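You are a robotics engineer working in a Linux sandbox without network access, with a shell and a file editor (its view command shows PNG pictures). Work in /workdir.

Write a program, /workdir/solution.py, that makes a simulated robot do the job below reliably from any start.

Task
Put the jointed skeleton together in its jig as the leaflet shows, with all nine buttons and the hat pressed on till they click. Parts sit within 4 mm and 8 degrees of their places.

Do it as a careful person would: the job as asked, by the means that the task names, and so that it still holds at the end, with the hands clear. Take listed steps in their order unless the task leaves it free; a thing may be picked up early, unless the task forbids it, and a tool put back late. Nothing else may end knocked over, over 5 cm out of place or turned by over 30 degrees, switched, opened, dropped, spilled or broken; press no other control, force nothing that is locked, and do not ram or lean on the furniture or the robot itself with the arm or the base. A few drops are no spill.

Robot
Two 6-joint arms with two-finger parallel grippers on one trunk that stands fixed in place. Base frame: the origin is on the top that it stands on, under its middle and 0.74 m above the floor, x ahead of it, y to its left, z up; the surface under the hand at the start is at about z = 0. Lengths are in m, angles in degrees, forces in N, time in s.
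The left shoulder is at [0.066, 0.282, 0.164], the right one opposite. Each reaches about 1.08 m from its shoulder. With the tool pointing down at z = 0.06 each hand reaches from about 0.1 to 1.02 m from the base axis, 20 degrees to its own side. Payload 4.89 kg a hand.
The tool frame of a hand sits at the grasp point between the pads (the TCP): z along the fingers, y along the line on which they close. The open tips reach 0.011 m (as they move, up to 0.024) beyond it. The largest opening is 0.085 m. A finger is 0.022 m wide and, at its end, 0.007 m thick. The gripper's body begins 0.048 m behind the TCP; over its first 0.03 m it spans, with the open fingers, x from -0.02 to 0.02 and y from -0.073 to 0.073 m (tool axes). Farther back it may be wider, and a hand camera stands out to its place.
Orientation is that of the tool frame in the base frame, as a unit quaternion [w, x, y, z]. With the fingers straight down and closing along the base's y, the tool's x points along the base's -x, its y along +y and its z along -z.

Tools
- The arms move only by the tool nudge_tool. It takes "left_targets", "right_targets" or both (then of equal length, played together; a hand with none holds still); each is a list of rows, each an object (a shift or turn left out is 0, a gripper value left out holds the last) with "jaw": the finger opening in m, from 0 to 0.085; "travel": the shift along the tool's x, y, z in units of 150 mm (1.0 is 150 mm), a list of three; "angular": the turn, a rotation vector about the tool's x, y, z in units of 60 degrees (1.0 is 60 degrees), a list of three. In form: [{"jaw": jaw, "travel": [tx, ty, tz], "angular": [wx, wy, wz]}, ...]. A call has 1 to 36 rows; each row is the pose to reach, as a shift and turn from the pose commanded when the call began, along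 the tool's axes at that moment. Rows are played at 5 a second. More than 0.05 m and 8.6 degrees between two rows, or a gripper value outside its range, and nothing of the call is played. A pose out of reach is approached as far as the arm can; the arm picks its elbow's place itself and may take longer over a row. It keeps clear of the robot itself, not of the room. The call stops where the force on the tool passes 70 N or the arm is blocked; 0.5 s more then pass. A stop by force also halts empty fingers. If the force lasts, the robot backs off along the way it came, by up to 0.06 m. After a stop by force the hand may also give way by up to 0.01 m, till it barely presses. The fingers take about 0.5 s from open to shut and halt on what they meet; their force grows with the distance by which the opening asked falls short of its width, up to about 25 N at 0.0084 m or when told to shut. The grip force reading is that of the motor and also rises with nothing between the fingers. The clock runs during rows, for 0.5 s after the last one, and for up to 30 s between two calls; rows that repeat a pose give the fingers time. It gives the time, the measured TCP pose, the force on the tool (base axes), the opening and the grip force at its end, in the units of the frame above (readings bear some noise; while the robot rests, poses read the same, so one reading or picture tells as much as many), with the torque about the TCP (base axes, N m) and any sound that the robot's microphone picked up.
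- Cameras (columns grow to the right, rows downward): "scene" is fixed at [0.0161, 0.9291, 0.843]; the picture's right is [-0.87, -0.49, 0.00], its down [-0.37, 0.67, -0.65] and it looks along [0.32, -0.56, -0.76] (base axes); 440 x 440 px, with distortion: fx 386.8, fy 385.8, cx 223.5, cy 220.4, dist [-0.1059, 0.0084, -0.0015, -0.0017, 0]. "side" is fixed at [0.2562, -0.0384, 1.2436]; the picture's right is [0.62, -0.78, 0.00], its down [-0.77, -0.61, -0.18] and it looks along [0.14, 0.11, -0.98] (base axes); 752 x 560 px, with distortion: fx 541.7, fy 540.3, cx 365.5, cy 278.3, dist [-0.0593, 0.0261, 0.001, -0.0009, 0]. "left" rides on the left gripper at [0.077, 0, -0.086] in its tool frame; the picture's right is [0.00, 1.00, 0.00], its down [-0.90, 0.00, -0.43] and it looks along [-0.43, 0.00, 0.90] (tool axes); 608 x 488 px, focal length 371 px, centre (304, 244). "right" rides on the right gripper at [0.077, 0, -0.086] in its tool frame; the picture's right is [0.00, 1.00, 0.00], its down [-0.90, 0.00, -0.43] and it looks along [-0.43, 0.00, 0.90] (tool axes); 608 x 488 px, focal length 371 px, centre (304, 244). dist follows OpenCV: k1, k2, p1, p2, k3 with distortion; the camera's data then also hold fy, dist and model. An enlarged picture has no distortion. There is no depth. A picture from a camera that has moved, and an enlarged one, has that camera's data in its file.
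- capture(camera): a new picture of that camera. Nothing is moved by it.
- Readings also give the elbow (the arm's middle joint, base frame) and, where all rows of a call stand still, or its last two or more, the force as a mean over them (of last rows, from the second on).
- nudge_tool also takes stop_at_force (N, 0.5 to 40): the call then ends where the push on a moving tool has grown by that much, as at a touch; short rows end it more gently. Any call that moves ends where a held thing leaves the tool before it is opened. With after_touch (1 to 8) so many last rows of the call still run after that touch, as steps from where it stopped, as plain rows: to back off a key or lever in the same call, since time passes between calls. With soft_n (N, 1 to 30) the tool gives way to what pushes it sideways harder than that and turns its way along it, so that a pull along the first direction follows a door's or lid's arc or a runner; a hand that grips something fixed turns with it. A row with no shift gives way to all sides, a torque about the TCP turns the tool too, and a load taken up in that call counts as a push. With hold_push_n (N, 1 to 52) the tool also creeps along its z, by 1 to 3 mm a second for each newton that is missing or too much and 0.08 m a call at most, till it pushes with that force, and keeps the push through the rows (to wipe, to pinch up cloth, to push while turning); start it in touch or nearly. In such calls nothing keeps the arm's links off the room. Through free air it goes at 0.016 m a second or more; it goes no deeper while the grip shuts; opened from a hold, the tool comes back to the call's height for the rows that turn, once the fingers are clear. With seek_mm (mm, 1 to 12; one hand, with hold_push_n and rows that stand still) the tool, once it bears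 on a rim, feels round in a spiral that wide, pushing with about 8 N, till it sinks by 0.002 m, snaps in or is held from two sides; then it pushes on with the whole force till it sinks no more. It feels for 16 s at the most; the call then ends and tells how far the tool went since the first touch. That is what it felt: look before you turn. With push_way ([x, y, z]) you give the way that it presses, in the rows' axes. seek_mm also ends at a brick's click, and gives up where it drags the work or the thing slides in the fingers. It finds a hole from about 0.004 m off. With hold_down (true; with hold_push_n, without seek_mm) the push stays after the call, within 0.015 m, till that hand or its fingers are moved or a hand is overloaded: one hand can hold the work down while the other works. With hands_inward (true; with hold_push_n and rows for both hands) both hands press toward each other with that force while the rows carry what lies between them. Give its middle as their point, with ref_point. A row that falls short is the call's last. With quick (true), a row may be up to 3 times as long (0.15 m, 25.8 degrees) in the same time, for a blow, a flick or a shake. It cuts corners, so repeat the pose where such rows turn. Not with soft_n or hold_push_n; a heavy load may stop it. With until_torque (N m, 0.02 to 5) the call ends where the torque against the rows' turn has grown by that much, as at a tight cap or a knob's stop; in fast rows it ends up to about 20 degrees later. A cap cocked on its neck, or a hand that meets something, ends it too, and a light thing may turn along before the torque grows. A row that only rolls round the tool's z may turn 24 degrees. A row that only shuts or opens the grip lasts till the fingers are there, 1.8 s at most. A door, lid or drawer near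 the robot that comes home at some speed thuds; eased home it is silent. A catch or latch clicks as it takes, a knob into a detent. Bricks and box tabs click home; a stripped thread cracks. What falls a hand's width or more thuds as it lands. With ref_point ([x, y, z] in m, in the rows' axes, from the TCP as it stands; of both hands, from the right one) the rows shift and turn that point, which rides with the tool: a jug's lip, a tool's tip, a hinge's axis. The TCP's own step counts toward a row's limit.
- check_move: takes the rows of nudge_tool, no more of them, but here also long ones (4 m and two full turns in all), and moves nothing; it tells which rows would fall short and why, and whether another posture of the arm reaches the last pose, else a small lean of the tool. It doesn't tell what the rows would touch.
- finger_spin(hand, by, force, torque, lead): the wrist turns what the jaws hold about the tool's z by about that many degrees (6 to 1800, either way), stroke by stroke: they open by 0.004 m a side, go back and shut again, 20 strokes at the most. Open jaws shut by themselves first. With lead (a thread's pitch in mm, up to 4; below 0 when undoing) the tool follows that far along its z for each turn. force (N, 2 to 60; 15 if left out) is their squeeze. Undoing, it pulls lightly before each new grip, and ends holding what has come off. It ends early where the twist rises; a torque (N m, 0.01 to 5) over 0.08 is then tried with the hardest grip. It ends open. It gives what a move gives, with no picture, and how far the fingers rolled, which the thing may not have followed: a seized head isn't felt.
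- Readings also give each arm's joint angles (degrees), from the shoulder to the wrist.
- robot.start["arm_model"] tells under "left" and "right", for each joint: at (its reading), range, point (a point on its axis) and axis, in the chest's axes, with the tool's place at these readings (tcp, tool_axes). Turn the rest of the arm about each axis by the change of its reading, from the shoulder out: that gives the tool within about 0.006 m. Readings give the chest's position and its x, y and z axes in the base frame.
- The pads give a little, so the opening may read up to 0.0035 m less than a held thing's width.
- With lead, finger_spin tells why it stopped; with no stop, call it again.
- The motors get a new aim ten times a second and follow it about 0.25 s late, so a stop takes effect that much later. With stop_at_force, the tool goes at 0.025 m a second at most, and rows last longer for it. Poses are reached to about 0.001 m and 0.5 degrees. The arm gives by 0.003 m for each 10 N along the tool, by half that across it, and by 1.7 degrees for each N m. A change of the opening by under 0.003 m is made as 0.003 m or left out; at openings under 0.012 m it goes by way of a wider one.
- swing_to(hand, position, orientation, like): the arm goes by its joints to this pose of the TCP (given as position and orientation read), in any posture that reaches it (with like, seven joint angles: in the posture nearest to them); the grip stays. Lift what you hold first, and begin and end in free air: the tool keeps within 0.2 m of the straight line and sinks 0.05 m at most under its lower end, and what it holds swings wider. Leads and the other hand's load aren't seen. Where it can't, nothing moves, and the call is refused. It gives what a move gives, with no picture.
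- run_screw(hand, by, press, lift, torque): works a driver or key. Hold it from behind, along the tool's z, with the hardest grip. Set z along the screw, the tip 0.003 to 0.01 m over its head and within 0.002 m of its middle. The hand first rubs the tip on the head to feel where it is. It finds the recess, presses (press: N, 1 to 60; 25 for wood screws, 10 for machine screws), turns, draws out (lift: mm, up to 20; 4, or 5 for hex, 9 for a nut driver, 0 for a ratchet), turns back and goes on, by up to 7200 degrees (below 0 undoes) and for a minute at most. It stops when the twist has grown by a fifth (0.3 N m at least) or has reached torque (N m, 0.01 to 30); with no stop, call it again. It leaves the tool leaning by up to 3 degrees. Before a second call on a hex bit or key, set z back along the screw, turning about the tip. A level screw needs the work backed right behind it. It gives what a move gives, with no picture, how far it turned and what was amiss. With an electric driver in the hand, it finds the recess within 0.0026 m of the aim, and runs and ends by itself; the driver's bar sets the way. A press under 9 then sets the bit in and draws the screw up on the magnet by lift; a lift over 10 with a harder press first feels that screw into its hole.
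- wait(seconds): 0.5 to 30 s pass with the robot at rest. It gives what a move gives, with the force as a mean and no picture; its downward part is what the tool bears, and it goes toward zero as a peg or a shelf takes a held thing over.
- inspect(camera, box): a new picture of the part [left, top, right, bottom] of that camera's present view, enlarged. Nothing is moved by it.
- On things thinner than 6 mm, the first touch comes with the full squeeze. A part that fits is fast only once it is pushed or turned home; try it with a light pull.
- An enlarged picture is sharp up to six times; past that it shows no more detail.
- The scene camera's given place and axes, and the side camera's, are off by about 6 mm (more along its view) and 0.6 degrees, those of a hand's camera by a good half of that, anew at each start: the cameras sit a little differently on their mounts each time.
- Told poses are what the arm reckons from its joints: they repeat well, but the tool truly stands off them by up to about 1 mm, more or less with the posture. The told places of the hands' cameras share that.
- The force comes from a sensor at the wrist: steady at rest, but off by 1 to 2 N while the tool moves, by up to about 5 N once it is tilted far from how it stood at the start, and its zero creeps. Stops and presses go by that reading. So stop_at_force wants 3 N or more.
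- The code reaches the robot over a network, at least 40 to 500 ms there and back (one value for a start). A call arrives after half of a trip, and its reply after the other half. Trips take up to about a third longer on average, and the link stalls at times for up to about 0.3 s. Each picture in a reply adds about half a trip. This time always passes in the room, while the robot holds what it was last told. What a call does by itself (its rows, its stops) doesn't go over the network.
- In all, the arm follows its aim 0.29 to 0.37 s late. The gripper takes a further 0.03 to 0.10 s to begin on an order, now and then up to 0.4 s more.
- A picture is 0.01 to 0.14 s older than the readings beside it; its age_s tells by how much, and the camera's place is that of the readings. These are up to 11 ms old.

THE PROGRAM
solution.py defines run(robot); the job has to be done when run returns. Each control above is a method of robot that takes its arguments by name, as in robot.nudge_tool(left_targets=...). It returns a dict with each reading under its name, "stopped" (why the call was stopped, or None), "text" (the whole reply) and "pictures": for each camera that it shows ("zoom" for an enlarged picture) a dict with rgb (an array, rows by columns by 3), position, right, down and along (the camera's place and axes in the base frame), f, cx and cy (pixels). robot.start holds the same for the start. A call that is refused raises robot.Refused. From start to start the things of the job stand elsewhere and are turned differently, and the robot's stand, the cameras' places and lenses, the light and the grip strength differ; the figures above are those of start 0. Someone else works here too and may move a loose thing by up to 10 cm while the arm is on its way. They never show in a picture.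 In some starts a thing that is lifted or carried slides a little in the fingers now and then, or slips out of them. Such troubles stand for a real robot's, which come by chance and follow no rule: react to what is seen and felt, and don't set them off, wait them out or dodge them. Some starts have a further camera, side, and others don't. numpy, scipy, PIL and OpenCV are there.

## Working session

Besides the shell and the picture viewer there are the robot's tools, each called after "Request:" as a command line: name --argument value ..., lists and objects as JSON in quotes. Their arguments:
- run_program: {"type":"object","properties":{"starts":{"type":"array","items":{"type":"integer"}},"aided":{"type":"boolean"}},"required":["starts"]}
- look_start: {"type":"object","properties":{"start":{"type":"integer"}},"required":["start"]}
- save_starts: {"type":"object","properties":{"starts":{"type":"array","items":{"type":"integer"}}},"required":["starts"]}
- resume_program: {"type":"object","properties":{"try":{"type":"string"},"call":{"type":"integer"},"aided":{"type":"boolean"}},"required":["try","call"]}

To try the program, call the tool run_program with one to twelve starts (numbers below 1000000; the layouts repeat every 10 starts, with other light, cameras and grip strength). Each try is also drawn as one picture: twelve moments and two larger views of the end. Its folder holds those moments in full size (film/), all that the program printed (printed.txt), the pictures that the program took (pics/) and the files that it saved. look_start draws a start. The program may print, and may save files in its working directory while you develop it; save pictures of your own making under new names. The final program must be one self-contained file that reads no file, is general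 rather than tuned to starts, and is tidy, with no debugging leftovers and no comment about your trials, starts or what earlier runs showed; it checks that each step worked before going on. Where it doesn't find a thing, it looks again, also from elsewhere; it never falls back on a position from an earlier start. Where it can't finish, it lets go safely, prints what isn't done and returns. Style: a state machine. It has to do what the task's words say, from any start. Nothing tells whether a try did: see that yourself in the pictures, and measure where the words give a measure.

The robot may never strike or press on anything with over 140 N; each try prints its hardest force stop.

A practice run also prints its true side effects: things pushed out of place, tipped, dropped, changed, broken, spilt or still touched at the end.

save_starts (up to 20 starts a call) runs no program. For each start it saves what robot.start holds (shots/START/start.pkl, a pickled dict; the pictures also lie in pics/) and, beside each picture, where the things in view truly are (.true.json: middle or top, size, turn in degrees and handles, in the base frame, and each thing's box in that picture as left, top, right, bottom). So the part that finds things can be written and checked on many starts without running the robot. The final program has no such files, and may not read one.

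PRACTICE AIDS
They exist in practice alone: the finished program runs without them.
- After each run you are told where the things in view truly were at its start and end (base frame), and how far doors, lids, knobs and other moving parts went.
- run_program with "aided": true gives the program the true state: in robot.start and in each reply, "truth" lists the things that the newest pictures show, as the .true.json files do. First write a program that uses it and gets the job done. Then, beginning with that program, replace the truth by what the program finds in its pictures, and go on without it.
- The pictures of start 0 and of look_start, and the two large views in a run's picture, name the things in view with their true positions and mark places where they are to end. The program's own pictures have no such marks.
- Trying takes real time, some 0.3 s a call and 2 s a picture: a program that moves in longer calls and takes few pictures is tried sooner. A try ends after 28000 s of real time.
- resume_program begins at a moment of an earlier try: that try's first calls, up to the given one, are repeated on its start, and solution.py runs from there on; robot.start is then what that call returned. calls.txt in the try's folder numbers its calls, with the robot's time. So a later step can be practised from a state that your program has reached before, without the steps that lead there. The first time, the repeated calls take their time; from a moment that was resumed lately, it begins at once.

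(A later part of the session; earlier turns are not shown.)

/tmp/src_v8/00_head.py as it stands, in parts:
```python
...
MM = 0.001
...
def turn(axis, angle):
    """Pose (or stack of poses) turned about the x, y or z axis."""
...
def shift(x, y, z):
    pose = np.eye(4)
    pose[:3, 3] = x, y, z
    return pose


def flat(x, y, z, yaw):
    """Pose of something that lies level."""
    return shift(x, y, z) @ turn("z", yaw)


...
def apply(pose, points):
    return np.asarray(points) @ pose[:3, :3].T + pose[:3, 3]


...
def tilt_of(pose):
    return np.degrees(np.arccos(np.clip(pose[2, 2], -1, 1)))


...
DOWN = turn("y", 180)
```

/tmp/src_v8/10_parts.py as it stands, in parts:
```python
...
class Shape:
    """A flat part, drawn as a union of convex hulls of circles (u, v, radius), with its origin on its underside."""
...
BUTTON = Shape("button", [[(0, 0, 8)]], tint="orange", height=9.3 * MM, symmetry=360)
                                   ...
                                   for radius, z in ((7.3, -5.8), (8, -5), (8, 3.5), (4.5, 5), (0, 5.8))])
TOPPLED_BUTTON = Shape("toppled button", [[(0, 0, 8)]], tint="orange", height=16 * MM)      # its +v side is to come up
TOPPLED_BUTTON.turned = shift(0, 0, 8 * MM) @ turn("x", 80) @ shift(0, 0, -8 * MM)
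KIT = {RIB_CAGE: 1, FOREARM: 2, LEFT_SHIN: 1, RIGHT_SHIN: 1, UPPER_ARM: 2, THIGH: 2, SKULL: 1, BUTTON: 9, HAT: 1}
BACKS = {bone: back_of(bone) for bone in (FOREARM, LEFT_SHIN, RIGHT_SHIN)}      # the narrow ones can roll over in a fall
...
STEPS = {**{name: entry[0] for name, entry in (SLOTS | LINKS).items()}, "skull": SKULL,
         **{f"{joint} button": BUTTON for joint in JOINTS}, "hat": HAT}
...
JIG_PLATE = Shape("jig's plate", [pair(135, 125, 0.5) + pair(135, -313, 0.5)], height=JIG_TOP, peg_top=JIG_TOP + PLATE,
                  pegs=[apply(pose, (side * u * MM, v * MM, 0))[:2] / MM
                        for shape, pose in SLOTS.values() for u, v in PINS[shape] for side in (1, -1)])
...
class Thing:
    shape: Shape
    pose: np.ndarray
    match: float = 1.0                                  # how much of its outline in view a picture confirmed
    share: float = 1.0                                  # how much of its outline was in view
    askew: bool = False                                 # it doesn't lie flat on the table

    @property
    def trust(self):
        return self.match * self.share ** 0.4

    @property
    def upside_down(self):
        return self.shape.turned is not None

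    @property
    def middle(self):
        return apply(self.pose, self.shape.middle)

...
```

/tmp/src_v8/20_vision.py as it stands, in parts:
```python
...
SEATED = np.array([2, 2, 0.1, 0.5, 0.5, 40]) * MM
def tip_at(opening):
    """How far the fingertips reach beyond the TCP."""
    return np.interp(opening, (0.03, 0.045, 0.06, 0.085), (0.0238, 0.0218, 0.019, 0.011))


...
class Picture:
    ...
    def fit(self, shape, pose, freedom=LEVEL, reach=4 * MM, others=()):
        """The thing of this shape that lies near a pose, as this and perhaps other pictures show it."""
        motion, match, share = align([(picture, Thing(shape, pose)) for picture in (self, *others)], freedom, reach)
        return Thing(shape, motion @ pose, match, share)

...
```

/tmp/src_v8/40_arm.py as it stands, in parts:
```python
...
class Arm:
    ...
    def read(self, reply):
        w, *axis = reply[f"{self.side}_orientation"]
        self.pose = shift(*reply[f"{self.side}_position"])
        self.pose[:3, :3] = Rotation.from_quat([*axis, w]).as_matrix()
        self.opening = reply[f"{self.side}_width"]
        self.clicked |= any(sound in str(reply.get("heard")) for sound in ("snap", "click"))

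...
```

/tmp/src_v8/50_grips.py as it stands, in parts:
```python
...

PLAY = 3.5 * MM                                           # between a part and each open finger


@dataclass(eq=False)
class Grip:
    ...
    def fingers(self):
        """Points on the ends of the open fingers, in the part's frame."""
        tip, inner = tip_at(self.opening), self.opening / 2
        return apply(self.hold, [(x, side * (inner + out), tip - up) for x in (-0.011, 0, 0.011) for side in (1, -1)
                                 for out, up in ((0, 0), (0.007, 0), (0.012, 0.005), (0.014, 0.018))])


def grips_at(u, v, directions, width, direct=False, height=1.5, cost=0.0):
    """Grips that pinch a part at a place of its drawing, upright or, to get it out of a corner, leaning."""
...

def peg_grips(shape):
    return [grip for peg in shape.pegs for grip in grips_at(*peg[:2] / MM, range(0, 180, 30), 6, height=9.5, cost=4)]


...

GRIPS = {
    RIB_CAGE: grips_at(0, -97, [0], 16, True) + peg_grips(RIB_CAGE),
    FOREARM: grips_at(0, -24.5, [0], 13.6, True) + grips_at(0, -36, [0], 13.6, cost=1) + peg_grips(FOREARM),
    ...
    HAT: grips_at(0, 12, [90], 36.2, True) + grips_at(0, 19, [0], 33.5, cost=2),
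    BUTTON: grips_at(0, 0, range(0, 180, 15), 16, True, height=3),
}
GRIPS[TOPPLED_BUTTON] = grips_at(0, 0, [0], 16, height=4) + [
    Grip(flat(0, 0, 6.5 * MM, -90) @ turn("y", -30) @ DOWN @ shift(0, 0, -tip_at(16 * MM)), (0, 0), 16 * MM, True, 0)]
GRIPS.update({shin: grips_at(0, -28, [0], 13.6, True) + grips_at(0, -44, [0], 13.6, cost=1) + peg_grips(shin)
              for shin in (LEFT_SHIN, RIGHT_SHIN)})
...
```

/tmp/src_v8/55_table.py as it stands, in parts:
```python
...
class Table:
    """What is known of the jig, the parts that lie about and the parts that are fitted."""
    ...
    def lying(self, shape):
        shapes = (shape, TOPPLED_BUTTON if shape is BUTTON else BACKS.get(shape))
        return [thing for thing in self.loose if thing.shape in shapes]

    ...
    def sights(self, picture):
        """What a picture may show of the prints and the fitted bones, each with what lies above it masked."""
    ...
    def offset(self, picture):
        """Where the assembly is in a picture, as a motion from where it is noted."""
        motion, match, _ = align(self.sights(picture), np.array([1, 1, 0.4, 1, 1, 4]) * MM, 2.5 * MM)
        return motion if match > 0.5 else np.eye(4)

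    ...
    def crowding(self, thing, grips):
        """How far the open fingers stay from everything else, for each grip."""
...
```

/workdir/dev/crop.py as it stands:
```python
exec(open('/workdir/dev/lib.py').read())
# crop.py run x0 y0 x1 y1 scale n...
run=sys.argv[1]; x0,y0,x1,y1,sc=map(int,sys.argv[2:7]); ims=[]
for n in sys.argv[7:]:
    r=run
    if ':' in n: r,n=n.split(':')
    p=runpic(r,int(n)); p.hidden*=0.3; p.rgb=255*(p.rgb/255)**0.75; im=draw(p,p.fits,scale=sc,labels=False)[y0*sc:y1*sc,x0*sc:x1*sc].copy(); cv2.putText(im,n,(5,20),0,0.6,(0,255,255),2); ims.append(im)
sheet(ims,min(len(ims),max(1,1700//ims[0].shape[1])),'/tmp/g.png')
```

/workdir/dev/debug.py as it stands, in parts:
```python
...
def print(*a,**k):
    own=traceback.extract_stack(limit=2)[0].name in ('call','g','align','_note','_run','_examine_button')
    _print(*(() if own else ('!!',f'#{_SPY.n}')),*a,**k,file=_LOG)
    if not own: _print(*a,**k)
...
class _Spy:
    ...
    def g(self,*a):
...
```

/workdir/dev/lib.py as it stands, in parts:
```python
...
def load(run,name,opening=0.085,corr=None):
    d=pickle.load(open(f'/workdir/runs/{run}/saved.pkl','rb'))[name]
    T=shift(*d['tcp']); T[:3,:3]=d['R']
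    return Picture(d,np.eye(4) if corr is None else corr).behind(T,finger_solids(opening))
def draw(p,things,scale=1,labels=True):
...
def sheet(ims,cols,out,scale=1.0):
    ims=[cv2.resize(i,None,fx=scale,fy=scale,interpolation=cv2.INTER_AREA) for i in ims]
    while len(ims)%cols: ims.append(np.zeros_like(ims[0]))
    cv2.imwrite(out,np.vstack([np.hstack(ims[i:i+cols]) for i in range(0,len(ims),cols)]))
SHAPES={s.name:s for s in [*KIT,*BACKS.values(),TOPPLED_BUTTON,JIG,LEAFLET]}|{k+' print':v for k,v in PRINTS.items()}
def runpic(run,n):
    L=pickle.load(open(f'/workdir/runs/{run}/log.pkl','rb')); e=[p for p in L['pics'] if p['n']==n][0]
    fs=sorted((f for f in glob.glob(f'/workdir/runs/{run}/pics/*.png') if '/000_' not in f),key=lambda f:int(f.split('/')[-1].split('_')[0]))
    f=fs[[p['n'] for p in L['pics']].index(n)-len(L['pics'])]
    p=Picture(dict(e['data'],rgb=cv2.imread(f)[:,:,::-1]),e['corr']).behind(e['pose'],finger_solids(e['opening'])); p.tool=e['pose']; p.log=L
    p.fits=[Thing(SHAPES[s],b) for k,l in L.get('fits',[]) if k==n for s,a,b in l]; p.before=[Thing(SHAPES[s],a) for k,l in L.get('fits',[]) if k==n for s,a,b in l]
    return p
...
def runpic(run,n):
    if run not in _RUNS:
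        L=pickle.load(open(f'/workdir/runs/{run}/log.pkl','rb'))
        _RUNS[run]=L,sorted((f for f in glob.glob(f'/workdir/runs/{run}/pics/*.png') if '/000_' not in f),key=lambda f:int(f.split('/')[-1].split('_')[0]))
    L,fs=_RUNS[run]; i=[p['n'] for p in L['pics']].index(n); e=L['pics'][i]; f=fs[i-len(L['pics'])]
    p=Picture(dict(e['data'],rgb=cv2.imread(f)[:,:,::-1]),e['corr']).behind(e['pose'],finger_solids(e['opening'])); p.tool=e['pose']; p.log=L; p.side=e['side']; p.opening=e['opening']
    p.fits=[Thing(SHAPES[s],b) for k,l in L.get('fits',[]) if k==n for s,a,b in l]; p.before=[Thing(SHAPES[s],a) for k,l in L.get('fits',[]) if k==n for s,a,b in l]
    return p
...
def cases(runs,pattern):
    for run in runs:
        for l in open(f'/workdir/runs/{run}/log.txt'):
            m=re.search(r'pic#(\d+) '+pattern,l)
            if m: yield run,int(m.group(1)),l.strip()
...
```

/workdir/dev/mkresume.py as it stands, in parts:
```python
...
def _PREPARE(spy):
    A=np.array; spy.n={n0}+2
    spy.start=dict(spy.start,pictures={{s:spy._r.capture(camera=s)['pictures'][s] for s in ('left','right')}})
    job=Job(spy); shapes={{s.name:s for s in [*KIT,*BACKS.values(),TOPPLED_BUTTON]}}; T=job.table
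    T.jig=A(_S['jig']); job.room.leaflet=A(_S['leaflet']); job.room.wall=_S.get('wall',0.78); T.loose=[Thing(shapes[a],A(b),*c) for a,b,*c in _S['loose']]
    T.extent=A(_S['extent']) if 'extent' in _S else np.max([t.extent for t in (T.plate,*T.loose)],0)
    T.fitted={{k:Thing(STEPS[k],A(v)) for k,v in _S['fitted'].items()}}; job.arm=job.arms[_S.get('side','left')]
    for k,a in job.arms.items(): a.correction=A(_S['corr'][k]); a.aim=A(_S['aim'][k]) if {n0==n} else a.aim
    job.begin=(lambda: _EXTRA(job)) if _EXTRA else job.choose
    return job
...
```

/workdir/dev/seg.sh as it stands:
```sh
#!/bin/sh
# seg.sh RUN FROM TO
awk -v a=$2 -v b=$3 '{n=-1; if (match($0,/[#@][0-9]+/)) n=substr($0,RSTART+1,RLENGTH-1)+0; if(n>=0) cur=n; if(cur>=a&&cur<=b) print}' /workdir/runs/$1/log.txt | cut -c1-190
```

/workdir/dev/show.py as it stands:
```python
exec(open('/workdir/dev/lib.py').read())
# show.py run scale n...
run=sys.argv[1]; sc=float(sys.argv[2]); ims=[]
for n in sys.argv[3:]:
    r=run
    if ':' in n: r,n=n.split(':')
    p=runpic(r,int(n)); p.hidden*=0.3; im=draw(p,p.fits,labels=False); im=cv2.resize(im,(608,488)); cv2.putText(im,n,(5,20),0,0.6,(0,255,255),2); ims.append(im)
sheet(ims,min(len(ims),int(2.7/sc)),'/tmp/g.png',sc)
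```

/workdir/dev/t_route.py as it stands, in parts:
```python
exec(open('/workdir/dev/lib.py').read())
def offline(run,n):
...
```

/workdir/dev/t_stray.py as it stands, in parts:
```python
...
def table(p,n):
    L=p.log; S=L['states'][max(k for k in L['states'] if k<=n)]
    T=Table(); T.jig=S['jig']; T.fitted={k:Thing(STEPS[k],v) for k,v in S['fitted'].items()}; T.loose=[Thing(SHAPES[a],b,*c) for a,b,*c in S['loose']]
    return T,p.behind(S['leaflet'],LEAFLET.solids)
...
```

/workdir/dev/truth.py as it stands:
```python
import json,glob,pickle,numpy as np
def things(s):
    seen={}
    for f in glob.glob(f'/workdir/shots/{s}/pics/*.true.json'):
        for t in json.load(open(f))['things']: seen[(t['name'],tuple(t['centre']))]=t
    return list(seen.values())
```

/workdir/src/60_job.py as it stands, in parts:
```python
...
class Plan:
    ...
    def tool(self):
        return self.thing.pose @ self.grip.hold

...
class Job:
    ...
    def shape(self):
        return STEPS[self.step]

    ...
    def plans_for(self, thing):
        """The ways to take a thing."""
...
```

View /tmp/g.png

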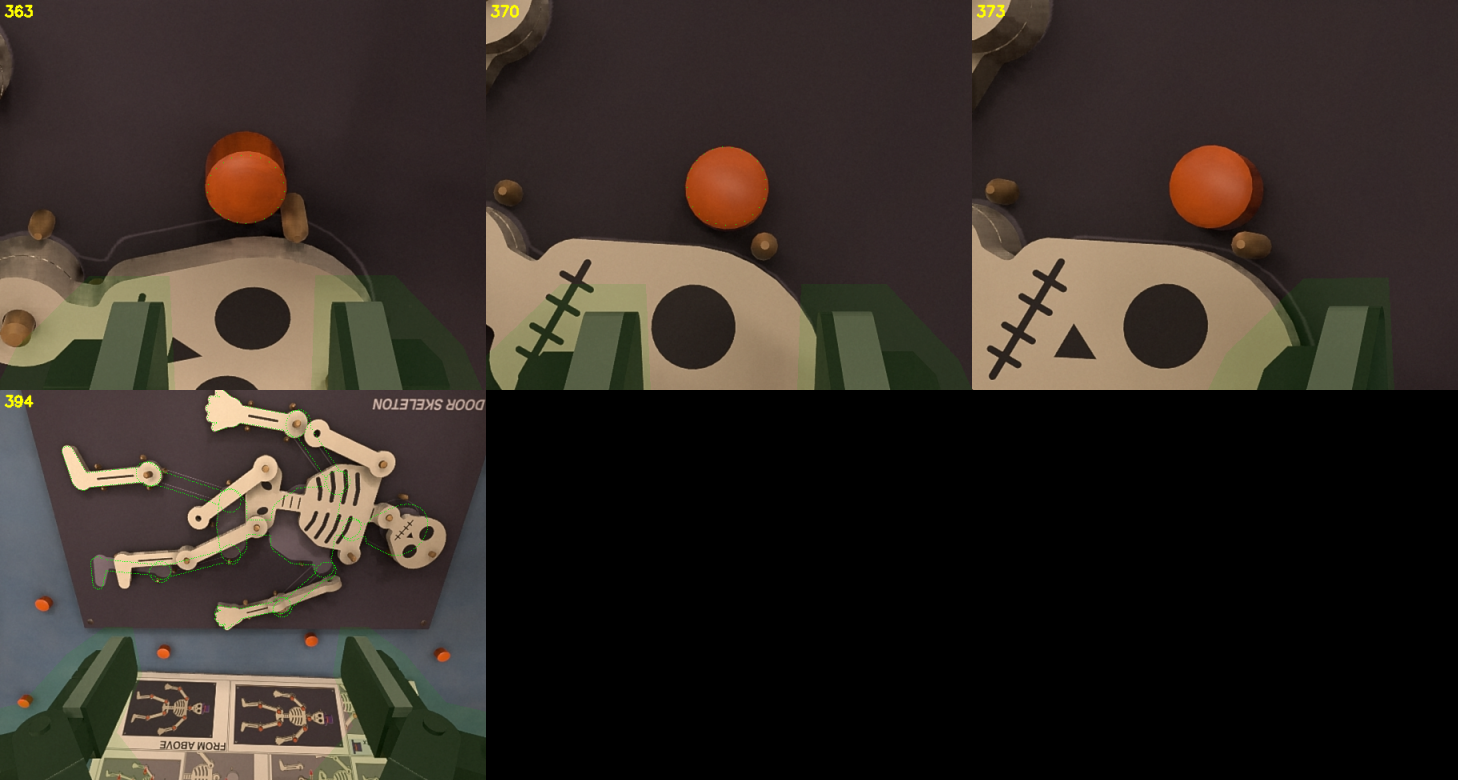

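```bash
cd /workdir && cat > dev/zc.py <<'E'
exec(open('/workdir/dev/lib.py').read())
# zc.py run:n ... : crops round the middle of close pictures
ims=[]
for a in sys.argv[1:]:
    r,n=a.split(':'); r=r if '_' in r else '041_start'+r
    p=runpic(r,int(n)); p.hidden*=0.3; p.rgb=255*(p.rgb/255)**0.8; im=cv2.resize(draw(p,[],labels=False),(608,488))[84:404,144:464].copy(); cv2.putText(im,a[-8:],(5,20),0,0.6,(0,255,255),2); ims.append(im)
sheet(ims,min(6,len(ims)),'/tmp/g.png',0.8)
E
python3 dev/zc.py 58:354 58:361 58:384 58:391 58:398 58:405 52:374 52:381 52:388 51:621 51:629 51:632 55:486 55:493 55:496 53:609 53:646 53:673 50:455 50:462 50:480 50:487 57:386 57:393
```

```text
(no output)
```

View /tmp/g.png

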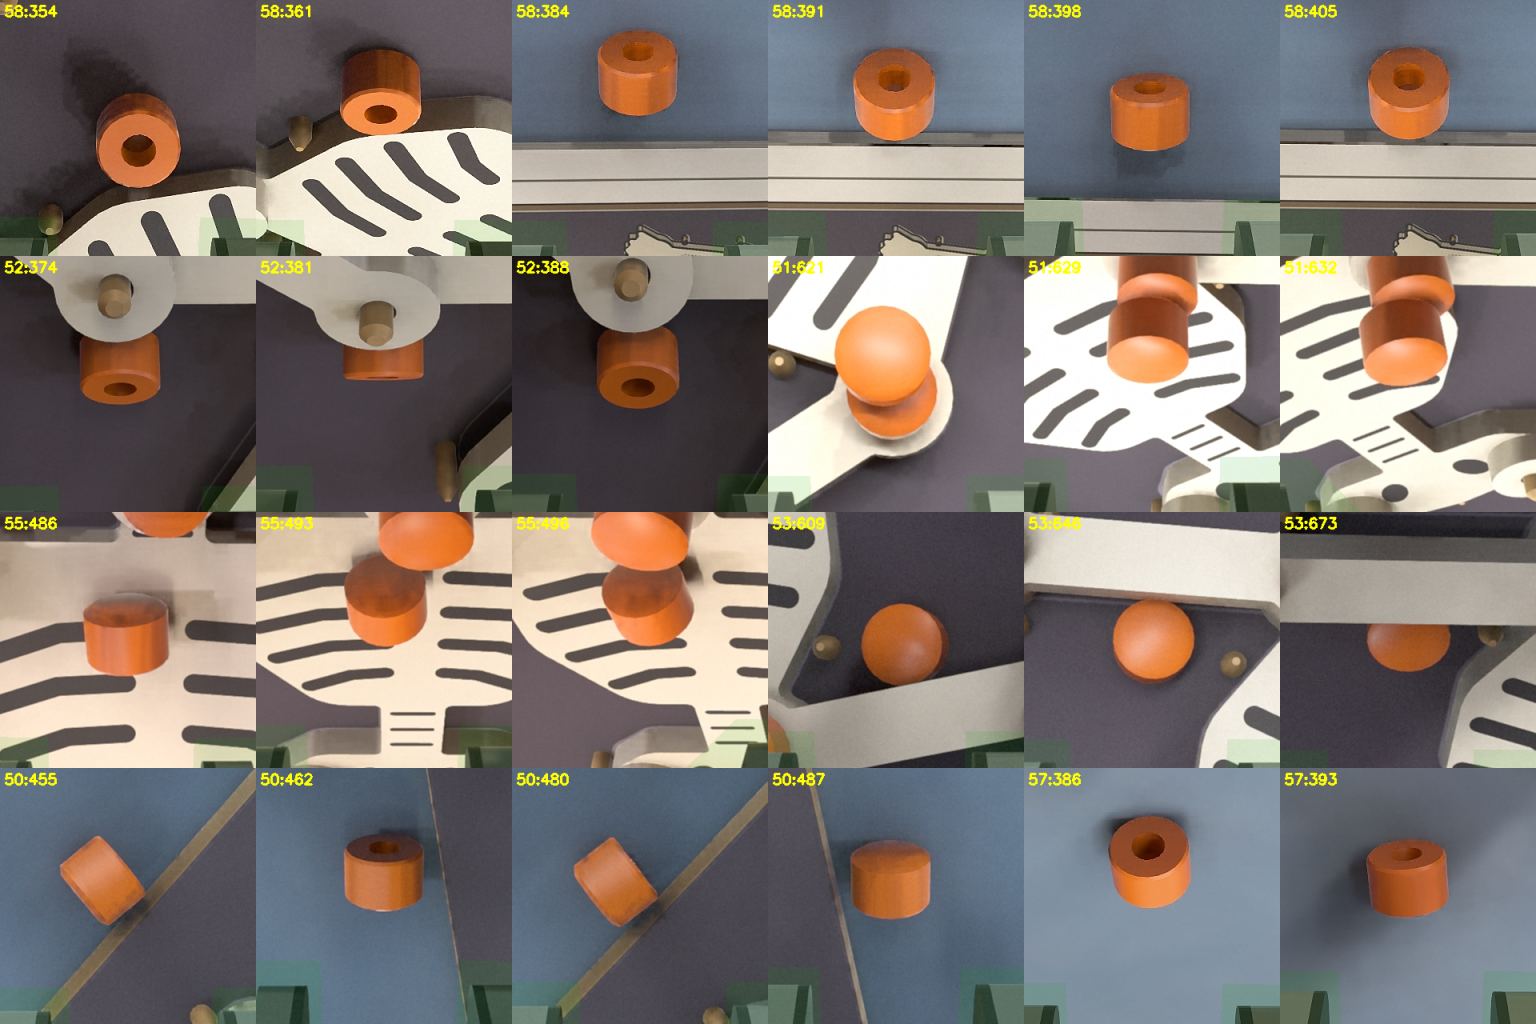

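```bash
cd /workdir && dev/seg.sh 041_start59 700 776 | cut -c1-170 | head -60
```

```text
    #700 r n=4 [25] -> p=[396.7 -60.8  51.6] F=[-2.9, -2.0, 19.0] w=0.016 {'heard': 'snap'} 
       short 6.9 side [0.46 0.13]
    pic#704 check/assembly: d=[ 0.46 -0.36 -0.5 ] rot=[-0.01 -0.06  0.12] match=0.97 share=0.41
    pic#704 check/button: d=[-0.23 -0.14 -0.12] rot=[ 0.37 -0.7  -0.  ] match=1.00 share=1.00
    pic#704 check/button: d=[-0.33 -0.15 -0.  ] rot=[ 0. -0.  0.] match=1.00 share=1.00
    pic#707 remeasure/assembly: d=[ 0.72  0.31 -0.33] rot=[-0.04 -0.05  0.12] match=0.96 share=0.74
  #707 measure -> choose
[1177.1s @707 1446s] hat: right at (361.5,-512.1,0.0 y15.1 t0.0) offers=3 lean=0 w=36 idle=60.0 cost=0.6
    pic#710 examine/hat: d=[ 0.25 -0.29 -0.12] rot=[-0.    0.01  0.11] match=0.80 share=1.00
    pic#710 examine/hat: d=[ 0.03 -0.22 -0.54] rot=[1.28 2.48 0.3 ] match=0.97 share=1.00
    pic#713 examine/hat: d=[ 0.18 -0.21 -0.61] rot=[1.21 1.97 0.12] match=0.97 share=0.95
    pic#713 examine/hat: d=[  0.22  -0.29 -10.58] rot=[1.18 1.94 0.11] match=0.96 share=0.95
    pic#713 examine/hat: d=[ 0.14 -0.14  9.36] rot=[1.22 1.99 0.11] match=0.96 share=0.95
    pic#713 examine/hat: d=[ 0.01 -0.01 -0.1 ] rot=[-0.11  0.14 -0.  ] match=0.97 share=0.95
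[1183.8s @714 1452s] hat: right at (361.2,-512.6,1.0 y15.0 t2.4) offers=0 lean=0 w=36 idle=60.0 cost=8.6 ASKEW
    pic#717 examine/hat: d=[ 0.03 -0.03 -0.05] rot=[ 0.    0.   -0.02] match=0.80 share=1.00
    pic#717 examine/hat: d=[-0.08 -0.09  0.38] rot=[0.46 0.85 0.25] match=0.94 share=1.00
[1186.0s @717 1454s] hat: right at (361.1,-512.6,0.0 y15.0 t0.0) offers=3 lean=0 w=36 idle=60.0 cost=0.6
    pic#720 examine/hat: d=[-0.26  0.4  -0.07] rot=[-0.    0.01  0.02] match=0.80 share=1.00
    pic#720 examine/hat: d=[-0.53  0.46 -0.49] rot=[1.28 2.57 0.18] match=0.96 share=1.00
    pic#723 examine/hat: d=[-0.7   0.39  0.3 ] rot=[ 0.86  1.42 -0.05] match=0.96 share=0.95
    pic#723 examine/hat: d=[-0.66  0.32 -9.67] rot=[ 0.84  1.4  -0.05] match=0.96 share=0.95
    pic#723 examine/hat: d=[-0.74  0.46 10.27] rot=[ 0.88  1.44 -0.05] match=0.95 share=0.95
    pic#723 examine/hat: d=[-0.07  0.01  0.05] rot=[ 0.01  0.19 -0.01] match=0.99 share=0.95
[1192.5s @724 1459s] hat: right at (361.6,-512.2,-0.2 y15.0 t1.8) offers=0 lean=0 w=36 idle=60.0 cost=8.6 ASKEW
    pic#727 examine/hat: d=[ 0.39 -0.15 -0.04] rot=[-0.    0.01  0.06] match=0.81 share=1.00
    pic#727 examine/hat: d=[ 0.34 -0.21 -0.73] rot=[0.4  0.94 0.29] match=0.96 share=1.00
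[1194.7s @727 1461s] hat: right at (361.3,-512.5,0.0 y15.0 t0.0) offers=3 lean=0 w=36 idle=60.0 cost=0.6
    pic#730 examine/hat: d=[ 0.11  0.12 -0.04] rot=[ 0.    0.01 -0.02] match=0.80 share=1.00
    pic#730 examine/hat: d=[-0.1   0.19 -0.51] rot=[1.26 2.51 0.16] match=0.97 share=1.00
    pic#733 examine/hat: d=[-0.17  0.14  0.12] rot=[ 0.99  1.5  -0.05] match=0.95 share=0.95
    pic#733 examine/hat: d=[-0.15  0.1  -9.85] rot=[ 0.97  1.46 -0.05] match=0.95 share=0.95
    pic#733 examine/hat: d=[-0.19  0.17 10.09] rot=[ 1.01  1.52 -0.05] match=0.95 share=0.95
    pic#733 examine/hat: d=[-0.04  0.01  0.02] rot=[-0.04  0.07  0.02] match=0.97 share=0.95
[1201.2s @734 1467s] hat: right at (361.2,-512.5,0.1 y15.0 t1.8) offers=0 lean=0 w=36 idle=60.0 cost=8.6 ASKEW
    pic#737 examine/hat: d=[ 0.06 -0.05 -0.06] rot=[-0.    0.01 -0.01] match=0.82 share=1.00
    pic#737 examine/hat: d=[-0.04 -0.12 -0.51] rot=[0.42 1.02 0.23] match=0.93 share=1.00
[1203.4s @737 1469s] hat: right at (361.2,-512.5,0.0 y15.0 t0.0) offers=3 lean=0 w=36 idle=60.0 cost=0.6
    pic#740 examine/hat: d=[ 0.03  0.28 -0.04] rot=[-0.    0.01  0.02] match=0.79 share=1.00
    pic#740 examine/hat: d=[-0.26  0.34 -0.4 ] rot=[1.21 2.47 0.16] match=0.98 share=1.00
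    pic#743 examine/hat: d=[-0.49  0.29  0.25] rot=[ 0.81  1.68 -0.03] match=0.98 share=0.95
    pic#743 examine/hat: d=[-0.47  0.23 -9.72] rot=[ 0.79  1.65 -0.03] match=0.98 share=0.95
    pic#743 examine/hat: d=[-0.51  0.35 10.22] rot=[ 0.83  1.71 -0.03] match=0.97 share=0.95
    pic#743 examine/hat: d=[-0.03  0.   -0.01] rot=[-0.01  0.27  0.01] match=1.00 share=0.95
[1209.8s @744 1474s] hat: right at (361.4,-512.3,-0.1 y15.0 t2.1) offers=0 lean=0 w=36 idle=60.0 cost=8.6 ASKEW
    pic#747 examine/hat: d=[ 0.32 -0.1  -0.06] rot=[-0.    0.01  0.05] match=0.77 share=1.00
    pic#747 examine/hat: d=[ 0.27 -0.15 -0.67] rot=[0.61 0.88 0.29] match=0.94 share=1.00
    pic#750 examine/hat: d=[ 0.32 -0.18 -0.43] rot=[ 0.19 -0.08  0.05] match=0.96 share=0.95
    pic#750 examine/hat: d=[  0.67  -0.39 -10.38] rot=[ 0.17 -0.1   0.06] match=0.96 share=0.95
    pic#750 examine/hat: d=[-0.04  0.03  9.54] rot=[ 0.21 -0.06  0.05] match=0.96 share=0.95
    pic#750 examine/hat: d=[-0.02  0.   -0.06] rot=[-0.04  0.23 -0.  ] match=0.97 share=0.95
    #757 r n=7 [6] -> p=[ 359.3 -500.3   23.1] F=[0.5, -0.1, 1.4] w=0.0428  
       short 0.4 side [0.54 0.07]
    #764 r n=13 [3] -> p=[ 350.6 -510.5   24.6] F=[0.6, 0.0, 0.9] w=0.036  STOP
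       short 9.1 side [-0.81 -0.6 ]
  #766 set_aside -> choose
[1249.1s @766 1503s] hat: right at (347.0,-498.5,0.0 y-165.5 t0.0) offers=3 lean=0 w=36 idle=60.0 cost=1.6
    pic#770 examine/hat: d=[-0.1  -0.82  0.05] rot=[0.   0.01 0.38] match=0.80 share=1.00
    pic#770 examine/hat: d=[-0.39 -0.87 -0.33] rot=[-1.2   2.53  0.27] match=0.97 share=1.00
    pic#773 examine/hat: d=[-0.34 -0.88 -0.4 ] rot=[-1.55  1.82 -0.03] match=0.94 share=1.00
```

```bash
cd /workdir && cat > dev/t_remeasure.py <<'E'
exec(open('/workdir/dev/lib.py').read())
import os
runs=[os.path.basename(r) for r in sorted(glob.glob('/workdir/runs/0[34]*_start*')) if os.path.exists(r+'/log.pkl') and int(os.path.basename(r)[:3]) in (32,36,38,41)]
out=[]
for run,n,l in cases(runs,'remeasure/assembly'):
    try: p=runpic(run,n)
    except Exception as e: continue
    S=p.log['states']; k=min((k for k in S if k>=n),default=None)
    if k is None: continue
    T=Table(); T.jig=S[k]['jig']; T.fitted={a:Thing(STEPS[a],b) for a,b in S[k]['fitted'].items()}
    off=T.offset(p); names={t:a for a,t in T.fitted.items()}
    for m,t in T.sights(p):
        s=m.fit(t.shape,off@t.pose,SEATED,2.5*MM)
        if t in names: out.append((s.match,s.share,run,n,names[t]))
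print(len(out))
for o in sorted(out)[:45]: print('%.2f %.2f'%o[:2],*o[2:])
E
python3 dev/t_remeasure.py
```

```text
2595
0.16 1.00 041_start54 649 right thigh
0.18 1.00 041_start54 394 right upper arm
0.18 1.00 041_start54 590 right upper arm
0.19 1.00 041_start54 394 right thigh
0.19 1.00 041_start54 442 right thigh
0.19 1.00 041_start54 590 right thigh
0.24 1.00 041_start54 442 right upper arm
0.24 1.00 041_start54 394 skull
0.28 0.93 041_start54 442 skull
0.30 1.00 036_start84 508 right upper arm
0.30 0.92 041_start54 590 skull
0.31 1.00 036_start84 800 right upper arm
0.31 1.00 036_start84 750 right upper arm
0.32 0.62 041_start54 649 rib cage
0.33 0.63 041_start54 394 rib cage
0.33 0.62 041_start54 590 rib cage
0.33 0.93 041_start54 649 skull
0.33 0.62 041_start54 442 rib cage
0.34 1.00 036_start84 530 right upper arm
0.34 1.00 041_start54 649 right upper arm
0.36 1.00 036_start84 476 right upper arm
0.38 1.00 036_start84 848 right upper arm
0.48 1.00 036_start84 678 right upper arm
0.48 1.00 041_start54 442 left upper arm
0.48 1.00 041_start54 590 left upper arm
0.49 1.00 041_start54 394 left upper arm
0.54 1.00 041_start54 649 left thigh
0.54 0.87 041_start54 649 left upper arm
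0.56 1.00 041_start54 442 left thigh
0.56 1.00 041_start54 394 left thigh
0.56 1.00 041_start54 590 left thigh
0.69 0.75 036_start81 494 right forearm
0.70 1.00 036_start84 476 right thigh
0.71 0.76 041_start54 649 right shin
0.72 0.77 041_start54 442 right shin
0.72 1.00 036_start84 750 right thigh
0.72 0.75 041_start54 590 right shin
0.72 1.00 036_start84 530 right thigh
0.72 1.00 036_start84 678 right thigh
0.73 1.00 036_start84 508 right thigh
0.73 1.00 036_start84 800 right thigh
0.73 1.00 036_start84 848 right thigh
0.73 0.77 041_start54 394 right shin
0.74 0.73 038_start92 580 right upper arm
0.75 0.76 041_start56 874 right upper arm
```

```bash
cd /workdir && grep "^!!" runs/036_start84/log.txt | cut -c1-110; python3 dev/crop.py 036_start84 150 20 470 300 2 476 848
```

```text
!! #256 left thigh: PRACTICE DROP
!! #336 right thigh: the part is no longer where it was
!! #383 right thigh: the part is no longer where it was
!! #430 right thigh: the part is no longer where it was
!! #440 right thigh: the part is no longer where it was
!! #523 neck button: PRACTICE DROP
!! #537 neck button: the part is no longer where it was
!! #558 neck button: the part is no longer where it was
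!! #667 right shoulder button: PRACTICE DROP
!! #719 right shoulder button: the part doesn't go down on its seat
!! #729 right shoulder button: the part doesn't go down on its seat
!! #739 right shoulder button: the part doesn't go down on its seat
!! #769 right shoulder button: the part doesn't go down on its seat
!! #779 right shoulder button: the part doesn't go down on its seat
!! #789 right shoulder button: the part doesn't go down on its seat
!! #817 right shoulder button: the part doesn't go down on its seat
!! #827 right shoulder button: the part doesn't go down on its seat
!! #837 right shoulder button: the part doesn't go down on its seat
!! #865 right shoulder button: the part doesn't go down on its seat
!! #873 right shoulder button: the part doesn't go down on its seat
!! #883 right shoulder button: the part doesn't go down on its seat
!! #889 Not done: right shoulder button, left elbow button, right elbow button, left hip button, right hip but
```

View /tmp/g.png

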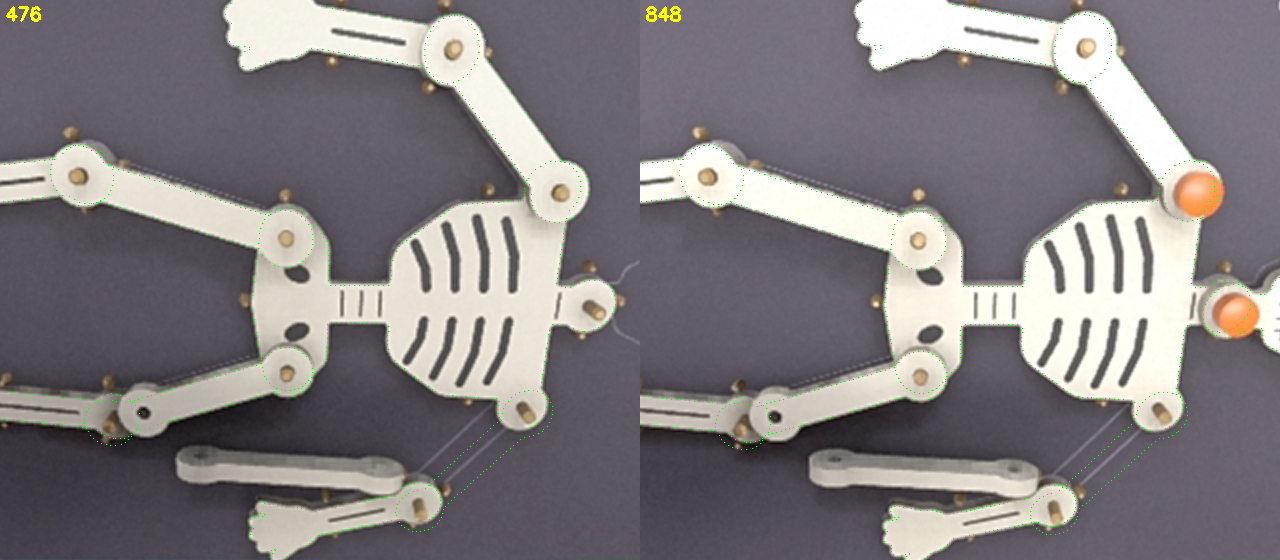

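```bash
cd /workdir && python3 - <<'E'
import re
def sub(p,a,b,c=1):
    s=open(p).read(); assert a in s,(p,a); open(p,'w').write(s.replace(a,b) if c==0 else s.replace(a,b,c))
sub('src/10_parts.py','''TOPPLED_BUTTON = Shape("toppled button", [[(0, 0, 8)]], tint="orange", height=16 * MM)      # its +v side is to come up
TOPPLED_BUTTON.turned = shift(0, 0, 8 * MM) @ turn("x", 80) @ shift(0, 0, -8 * MM)
''','''TOPPLED_BUTTON = Shape("toppled button", [[(0, 0, 8)]], tint="orange", height=16 * MM)      # its top points along v
UPTURNED_BUTTON = Shape("upturned button", [[(0, 0, 8)]], tint="orange", height=11.6 * MM)
TOPPLED_BUTTON.turned = UPTURNED_BUTTON.turned = shift(0, 0, 8 * MM) @ turn("x", 80) @ shift(0, 0, -8 * MM)
''')
sub('src/10_parts.py','''    askew: bool = False                                 # it doesn't lie flat on the table
''','''    askew: bool = False                                 # it doesn't lie flat on the table
    looks: int = 0                                      # how often it has been examined since it was found
''')
sub('src/55_table.py','''        shapes = (shape, TOPPLED_BUTTON if shape is BUTTON else BACKS.get(shape))
''','''        shapes = (shape, TOPPLED_BUTTON, UPTURNED_BUTTON) if shape is BUTTON else (shape, BACKS.get(shape))
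''')
sub('src/50_grips.py','''def peg_grips(shape):''','''def button_grips(directions, width, direct=False, height=3):
    """For a button that lies close to something, they include grips with only a corner of the fingers."""
    grips = grips_at(0, 0, directions, width, direct, height)
    return grips + [replace(grip, hold=grip.hold @ shift(way, 0, 0), direct=False, cost=1)
                    for grip in grips if not grip.cost for way in (7 * MM, -7 * MM)]


def peg_grips(shape):''')
sub('src/50_grips.py','''GRIPS = {
    RIB''','''RIGHTING = Grip(flat(0, 0, 6.5 * MM, -90) @ turn("y", -30) @ DOWN @ shift(0, 0, -tip_at(16 * MM)), (0, 0), 16 * MM, True, 0)
GRIPS = {
    RIB''')
sub('src/50_grips.py','''    BUTTON: grips_at(0, 0, range(0, 180, 15), 16, True, height=3),
}
GRIPS[TOPPLED_BUTTON] = grips_at(0, 0, [0], 16, height=4) + [
    Grip(flat(0, 0, 6.5 * MM, -90) @ turn("y", -30) @ DOWN @ shift(0, 0, -tip_at(16 * MM)), (0, 0), 16 * MM, True, 0)]
''','''    BUTTON: button_grips(range(0, 180, 15), 16, True),
    TOPPLED_BUTTON: [RIGHTING, *button_grips([0], 16, height=4), *button_grips([90], 11.6, height=4)],
    UPTURNED_BUTTON: [RIGHTING, *button_grips(range(0, 180, 15), 16, height=4)],
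}
''')
sub('src/50_grips.py','''((0, 0), (0.007, 0), (0.012, 0.005), (0.014, 0.018))''','''((0, 0), (0.007, 0), (0.012, 0.005), (0.014, 0.018))''')
E
cat > dev/t_crowd.py <<'E'
exec(open('/workdir/dev/lib.py').read())
SHAPES['upturned button']=UPTURNED_BUTTON
for run,n in (('041_start53',650),('041_start53',685),('041_start50',459),('041_start54',449),('041_start52',378),('041_start55',442),('041_start55',490)):
    S=pickle.load(open(f'/workdir/runs/{run}/log.pkl','rb'))['states'][n]
    T=Table(); T.jig=S['jig']; T.loose=[Thing(SHAPES[a],b,*c) for a,b,*c in S['loose']]; T.fitted={a:Thing(STEPS[a],b) for a,b in S['fitted'].items()}
    for t in T.loose:
        if t.askew:
            g=GRIPS[t.shape]; c=T.crowding(t,g)/MM
            print(run,n,t.shape.name,[(round(c[i],1),round(180-tilt_of(g[i].hold)),round(g[i].width*1e3),g[i].cost) for i in np.argsort(-c)[:6]])
E
python3 dev/t_crowd.py
```

```text
041_start53 650 button [(np.float64(-0.2), 30, 16, 3.0), (np.float64(-0.2), 30, 16, 3.0), (np.float64(-0.4), 15, 16, 1.5), (np.float64(-0.4), 15, 16, 1.5), (np.float64(-0.9), 45, 16, 4.5), (np.float64(-0.9), 45, 16, 4.5)]
041_start53 685 button [(np.float64(-0.4), 15, 16, 1.5), (np.float64(-0.4), 15, 16, 1.5), (np.float64(-0.4), 45, 16, 4.5), (np.float64(-0.4), 45, 16, 4.5), (np.float64(-1.0), 30, 16, 3.0), (np.float64(-1.0), 30, 16, 3.0)]
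041_start50 459 toppled button [(np.float64(6.0), 45, 12, 4.5), (np.float64(6.0), 45, 12, 4.5), (np.float64(3.9), 15, 12, 1.5), (np.float64(3.9), 15, 12, 1.5), (np.float64(3.7), 30, 12, 3.0), (np.float64(3.7), 30, 12, 3.0)]
041_start54 449 toppled button [(np.float64(-1.9), 45, 16, 4.5), (np.float64(-1.9), 45, 16, 4.5), (np.float64(-2.2), 30, 16, 3.0), (np.float64(-2.2), 30, 16, 3.0), (np.float64(-3.1), 15, 16, 1.5), (np.float64(-3.1), 15, 16, 1.5)]
041_start52 378 toppled button [(np.float64(6.2), 15, 16, 1.5), (np.float64(6.2), 15, 16, 1.5), (np.float64(4.2), 30, 16, 3.0), (np.float64(4.2), 30, 16, 3.0), (np.float64(3.8), 45, 16, 4.5), (np.float64(3.8), 45, 16, 4.5)]
041_start55 442 toppled button [(np.float64(-0.2), 15, 16, 1.5), (np.float64(-0.2), 15, 16, 1.5), (np.float64(-1.0), 30, 16, 3.0), (np.float64(-1.0), 30, 16, 3.0), (np.float64(-1.7), 45, 12, 4.5), (np.float64(-1.7), 45, 12, 4.5)]
041_start55 490 toppled button [(np.float64(6.5), 45, 16, 4.5), (np.float64(6.5), 30, 16, 3.0), (np.float64(6.5), 45, 16, 4.5), (np.float64(6.5), 30, 16, 3.0), (np.float64(6.2), 15, 16, 1.5), (np.float64(6.2), 15, 16, 1.5)]
```

```bash
cd /workdir && dev/seg.sh 041_start53 604 807 | grep -A1 "STOP" | grep -v "^--" | cut -c1-120; python3 dev/show.py 041_start53 0.8 601 609 654 2>&1 | tail -2
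```

```text
    #619 r n=8 [6] -> p=[231.3  98.8  51.3] F=[-0.1, 0.3, 1.0] w=0.0229  STOP
       short 14.9 side [-0.9   0.59]
    #664 r n=7 [6] -> p=[232.2  93.8  51.1] F=[-0.7, 0.0, 1.5] w=0.0231  STOP
       short 15.3 side [0.35 0.29]
    #698 r n=7 [6] -> p=[232.7  94.2  51. ] F=[-0.3, 0.6, 1.5] w=0.0229  STOP
       short 15.7 side [0.03 0.53]
    #734 r n=8 [6] -> p=[227.8  97.3  51.2] F=[-0.9, 0.5, 1.4] w=0.0231  STOP
       short 15.8 side [0.12 0.61]
```

View /tmp/g.png

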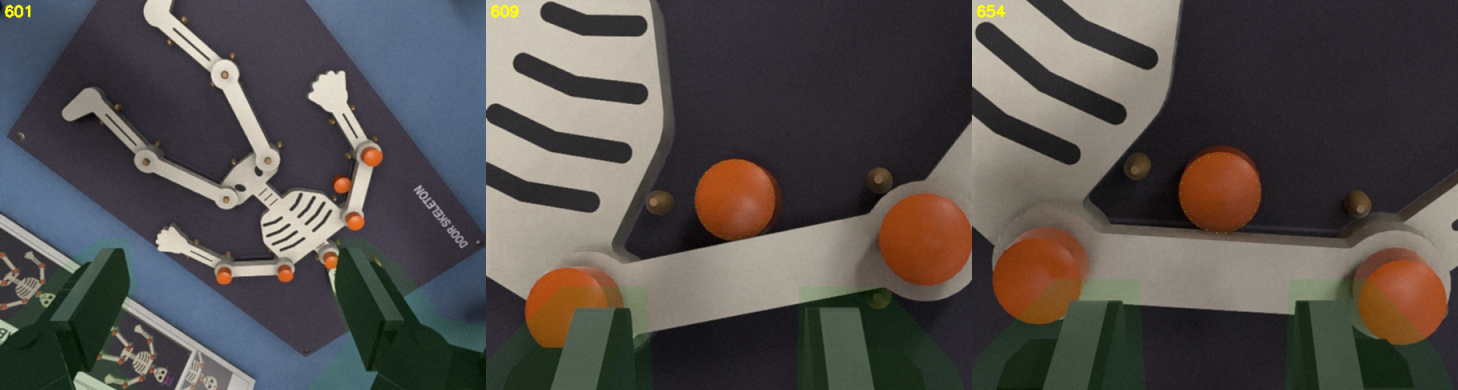

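```bash
cd /workdir && python3 - <<'E'
def sub(p,a,b,c=1):
    s=open(p).read(); assert a in s,(p,a); open(p,'w').write(s.replace(a,b) if c==0 else s.replace(a,b,c))
sub('src/50_grips.py','''        return apply(self.hold, [(x, side * (inner + out), tip - up) for x in (-0.011, 0, 0.011) for side in (1, -1)
                                 for out, up in ((0, 0), (0.007, 0), (0.012, 0.005), (0.014, 0.018))])
''','''        return apply(self.hold, [(x, side * (inner + out), tip - up) for x in (-0.011, 0, 0.011) for side in (1, -1)
                                 for up, thickness in FINGER for out in (0, thickness)])
''')
sub('src/50_grips.py','''# between a part and each open finger
''','''# between a part and each open finger
FINGER = MM * np.array([(0, 7), (5, 12), (10, 13), (15, 13.5), (20, 14), (27, 15)])      # from the tip up, and how thick there
''')
E
sed -i 's/\[(round(c\[i\],1),round(180-tilt_of(g\[i\].hold)),round(g\[i\].width\*1e3),g\[i\].cost) for i in np.argsort(-c)\[:6\]\]/[(float(round(c[i],1)),round(180-tilt_of(g[i].hold)),round(g[i].width*1e3),g[i].cost) for i in np.argsort(-c)[:10:2]]/' dev/t_crowd.py; python3 dev/t_crowd.py
```

```text
041_start53 650 button [(-0.5, 30, 16, 3.0), (-0.6, 15, 16, 1.5), (-0.9, 45, 16, 4.5), (-2.2, 30, 16, 3.0), (-2.2, 30, 16, 3.0)]
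041_start53 685 button [(-1.0, 15, 16, 1.5), (-1.0, 30, 16, 3.0), (-1.8, 45, 16, 4.5), (-2.0, 30, 16, 3.0), (-2.5, 30, 16, 3.0)]
041_start50 459 toppled button [(6.0, 45, 12, 4.5), (3.9, 15, 12, 1.5), (3.7, 30, 12, 3.0), (3.4, 0, 12, 1), (3.1, 45, 12, 4.5)]
041_start54 449 toppled button [(-2.6, 30, 16, 3.0), (-3.1, 15, 16, 1.5), (-3.3, 30, 16, 0), (-3.3, 0, 16, 1), (-3.4, 45, 16, 4.5)]
041_start52 378 toppled button [(5.0, 15, 16, 1.5), (4.2, 30, 16, 3.0), (3.8, 0, 16, 1), (3.5, 45, 16, 4.5), (3.0, 0, 16, 0.0)]
041_start55 442 toppled button [(-0.2, 15, 16, 1.5), (-1.0, 30, 16, 3.0), (-1.7, 45, 12, 4.5), (-1.8, 45, 16, 4.5), (-2.1, 30, 12, 3.0)]
041_start55 490 toppled button [(6.5, 45, 16, 4.5), (6.5, 45, 16, 4.5), (6.2, 15, 16, 1.5), (5.6, 0, 16, 1), (5.5, 45, 16, 4.5)]
```

```bash
cd /workdir && sed -n 1,30p dev/t_route.py | cut -c1-220
```

```text
exec(open('/workdir/dev/lib.py').read())
def offline(run,n):
    L=pickle.load(open(f'/workdir/runs/{run}/log.pkl','rb')); S=L['states'][n]
    job=Job.__new__(Job); job.room=Room(); job.room.leaflet=S['leaflet']; job.room.wall=S['wall']; T=job.table=Table()
    T.jig=S['jig']; T.extent=S['extent']; T.fitted={k:Thing(STEPS[k],v) for k,v in S['fitted'].items()}; T.loose=[Thing(SHAPES[a],b,*c) for a,b,*c in S['loose']]
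    job.arms={}; job.failed=[]; job.hold=None; job.routes=[]
    for s in ('left','right'):
        a=Arm.__new__(Arm); a.side=s; a.aim=a.pose=S['aim'][s]; a.allows=lambda p:True
        def follow(poses,jaw=None,a=a): job.routes.append((a.side,np.array(poses))); a.aim=a.pose=poses[-1]
        a.follow=follow; a.feel=lambda *x:None; a.grip=lambda *x:None; a.opening=0.016; job.arms[s]=a
    job.arm=job.arms[S['side']]; job.step=next(s for s in STEPS if s not in T.fitted)
    return job
```

```bash
cd /workdir && sed -i 's/TOPPLED_BUTTON,JIG,LEAFLET/TOPPLED_BUTTON,UPTURNED_BUTTON,JIG,LEAFLET/' dev/lib.py && sed -i 's/BACKS.values(),TOPPLED_BUTTON\]/BACKS.values(),TOPPLED_BUTTON,UPTURNED_BUTTON]/' dev/mkresume.py && cat > dev/t_crowd2.py <<'E'
exec(open('/workdir/dev/t_route.py').read())
job=offline('041_start53',685); t=[t for t in job.table.loose if t.askew][0]
import matplotlib; 
E
cat > dev/t_crowd2.py <<'E'
exec(open('/workdir/dev/t_route.py').read())
job=offline('041_start53',685); t=[t for t in job.table.loose if t.askew][0]
t0=time.time(); P=sorted(job.plans_for(t),key=lambda p:p.cost); print(time.time()-t0)
ims=[]
for p in P[:6]:
    c=job.table.crowding(t,[p.grip])[0]/MM
    print(p.arm.side,round(p.cost,1),'crowd',round(c,1),'lean',round(180-tilt_of(p.grip.hold)),'z',p.tool[:3,2].round(2))
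    im=np.zeros((400,400,3),np.uint8); f=lambda q:tuple(int(v) for v in (200+(q[0]-t.middle[0])*4000,200-(q[1]-t.middle[1])*4000))
    for o in [t,*job.table.fitted.values()]:
        for q in apply(o.pose,o.shape.rim): cv2.circle(im,f(q),1,(200,200,200),-1)
    for q in apply(job.table.jig,JIG_PLATE.pegs): cv2.circle(im,f(q),10,(0,150,200),1)
    for q in apply(t.pose,p.grip.fingers): cv2.circle(im,f(q),2,(0,0,255) if q[2]<0.017 else (0,255,255) if q[2]<0.025 else (0,255,0),-1)
    ims.append(im)
sheet(ims,3,'/tmp/g.png')
E
python3 dev/t_crowd2.py
```

```text
0.43132567405700684
right 18.3 crowd -1.0 lean 15 z [ 0.17 -0.2  -0.97]
right 18.6 crowd -1.0 lean 15 z [ 0.17 -0.2  -0.97]
left 18.8 crowd -1.0 lean 15 z [ 0.17 -0.2  -0.97]
left 19.6 crowd -1.0 lean 15 z [ 0.17 -0.2  -0.97]
right 20.6 crowd -1.0 lean 30 z [ 0.32 -0.38 -0.87]
right 20.9 crowd -1.0 lean 30 z [ 0.32 -0.38 -0.87]
```

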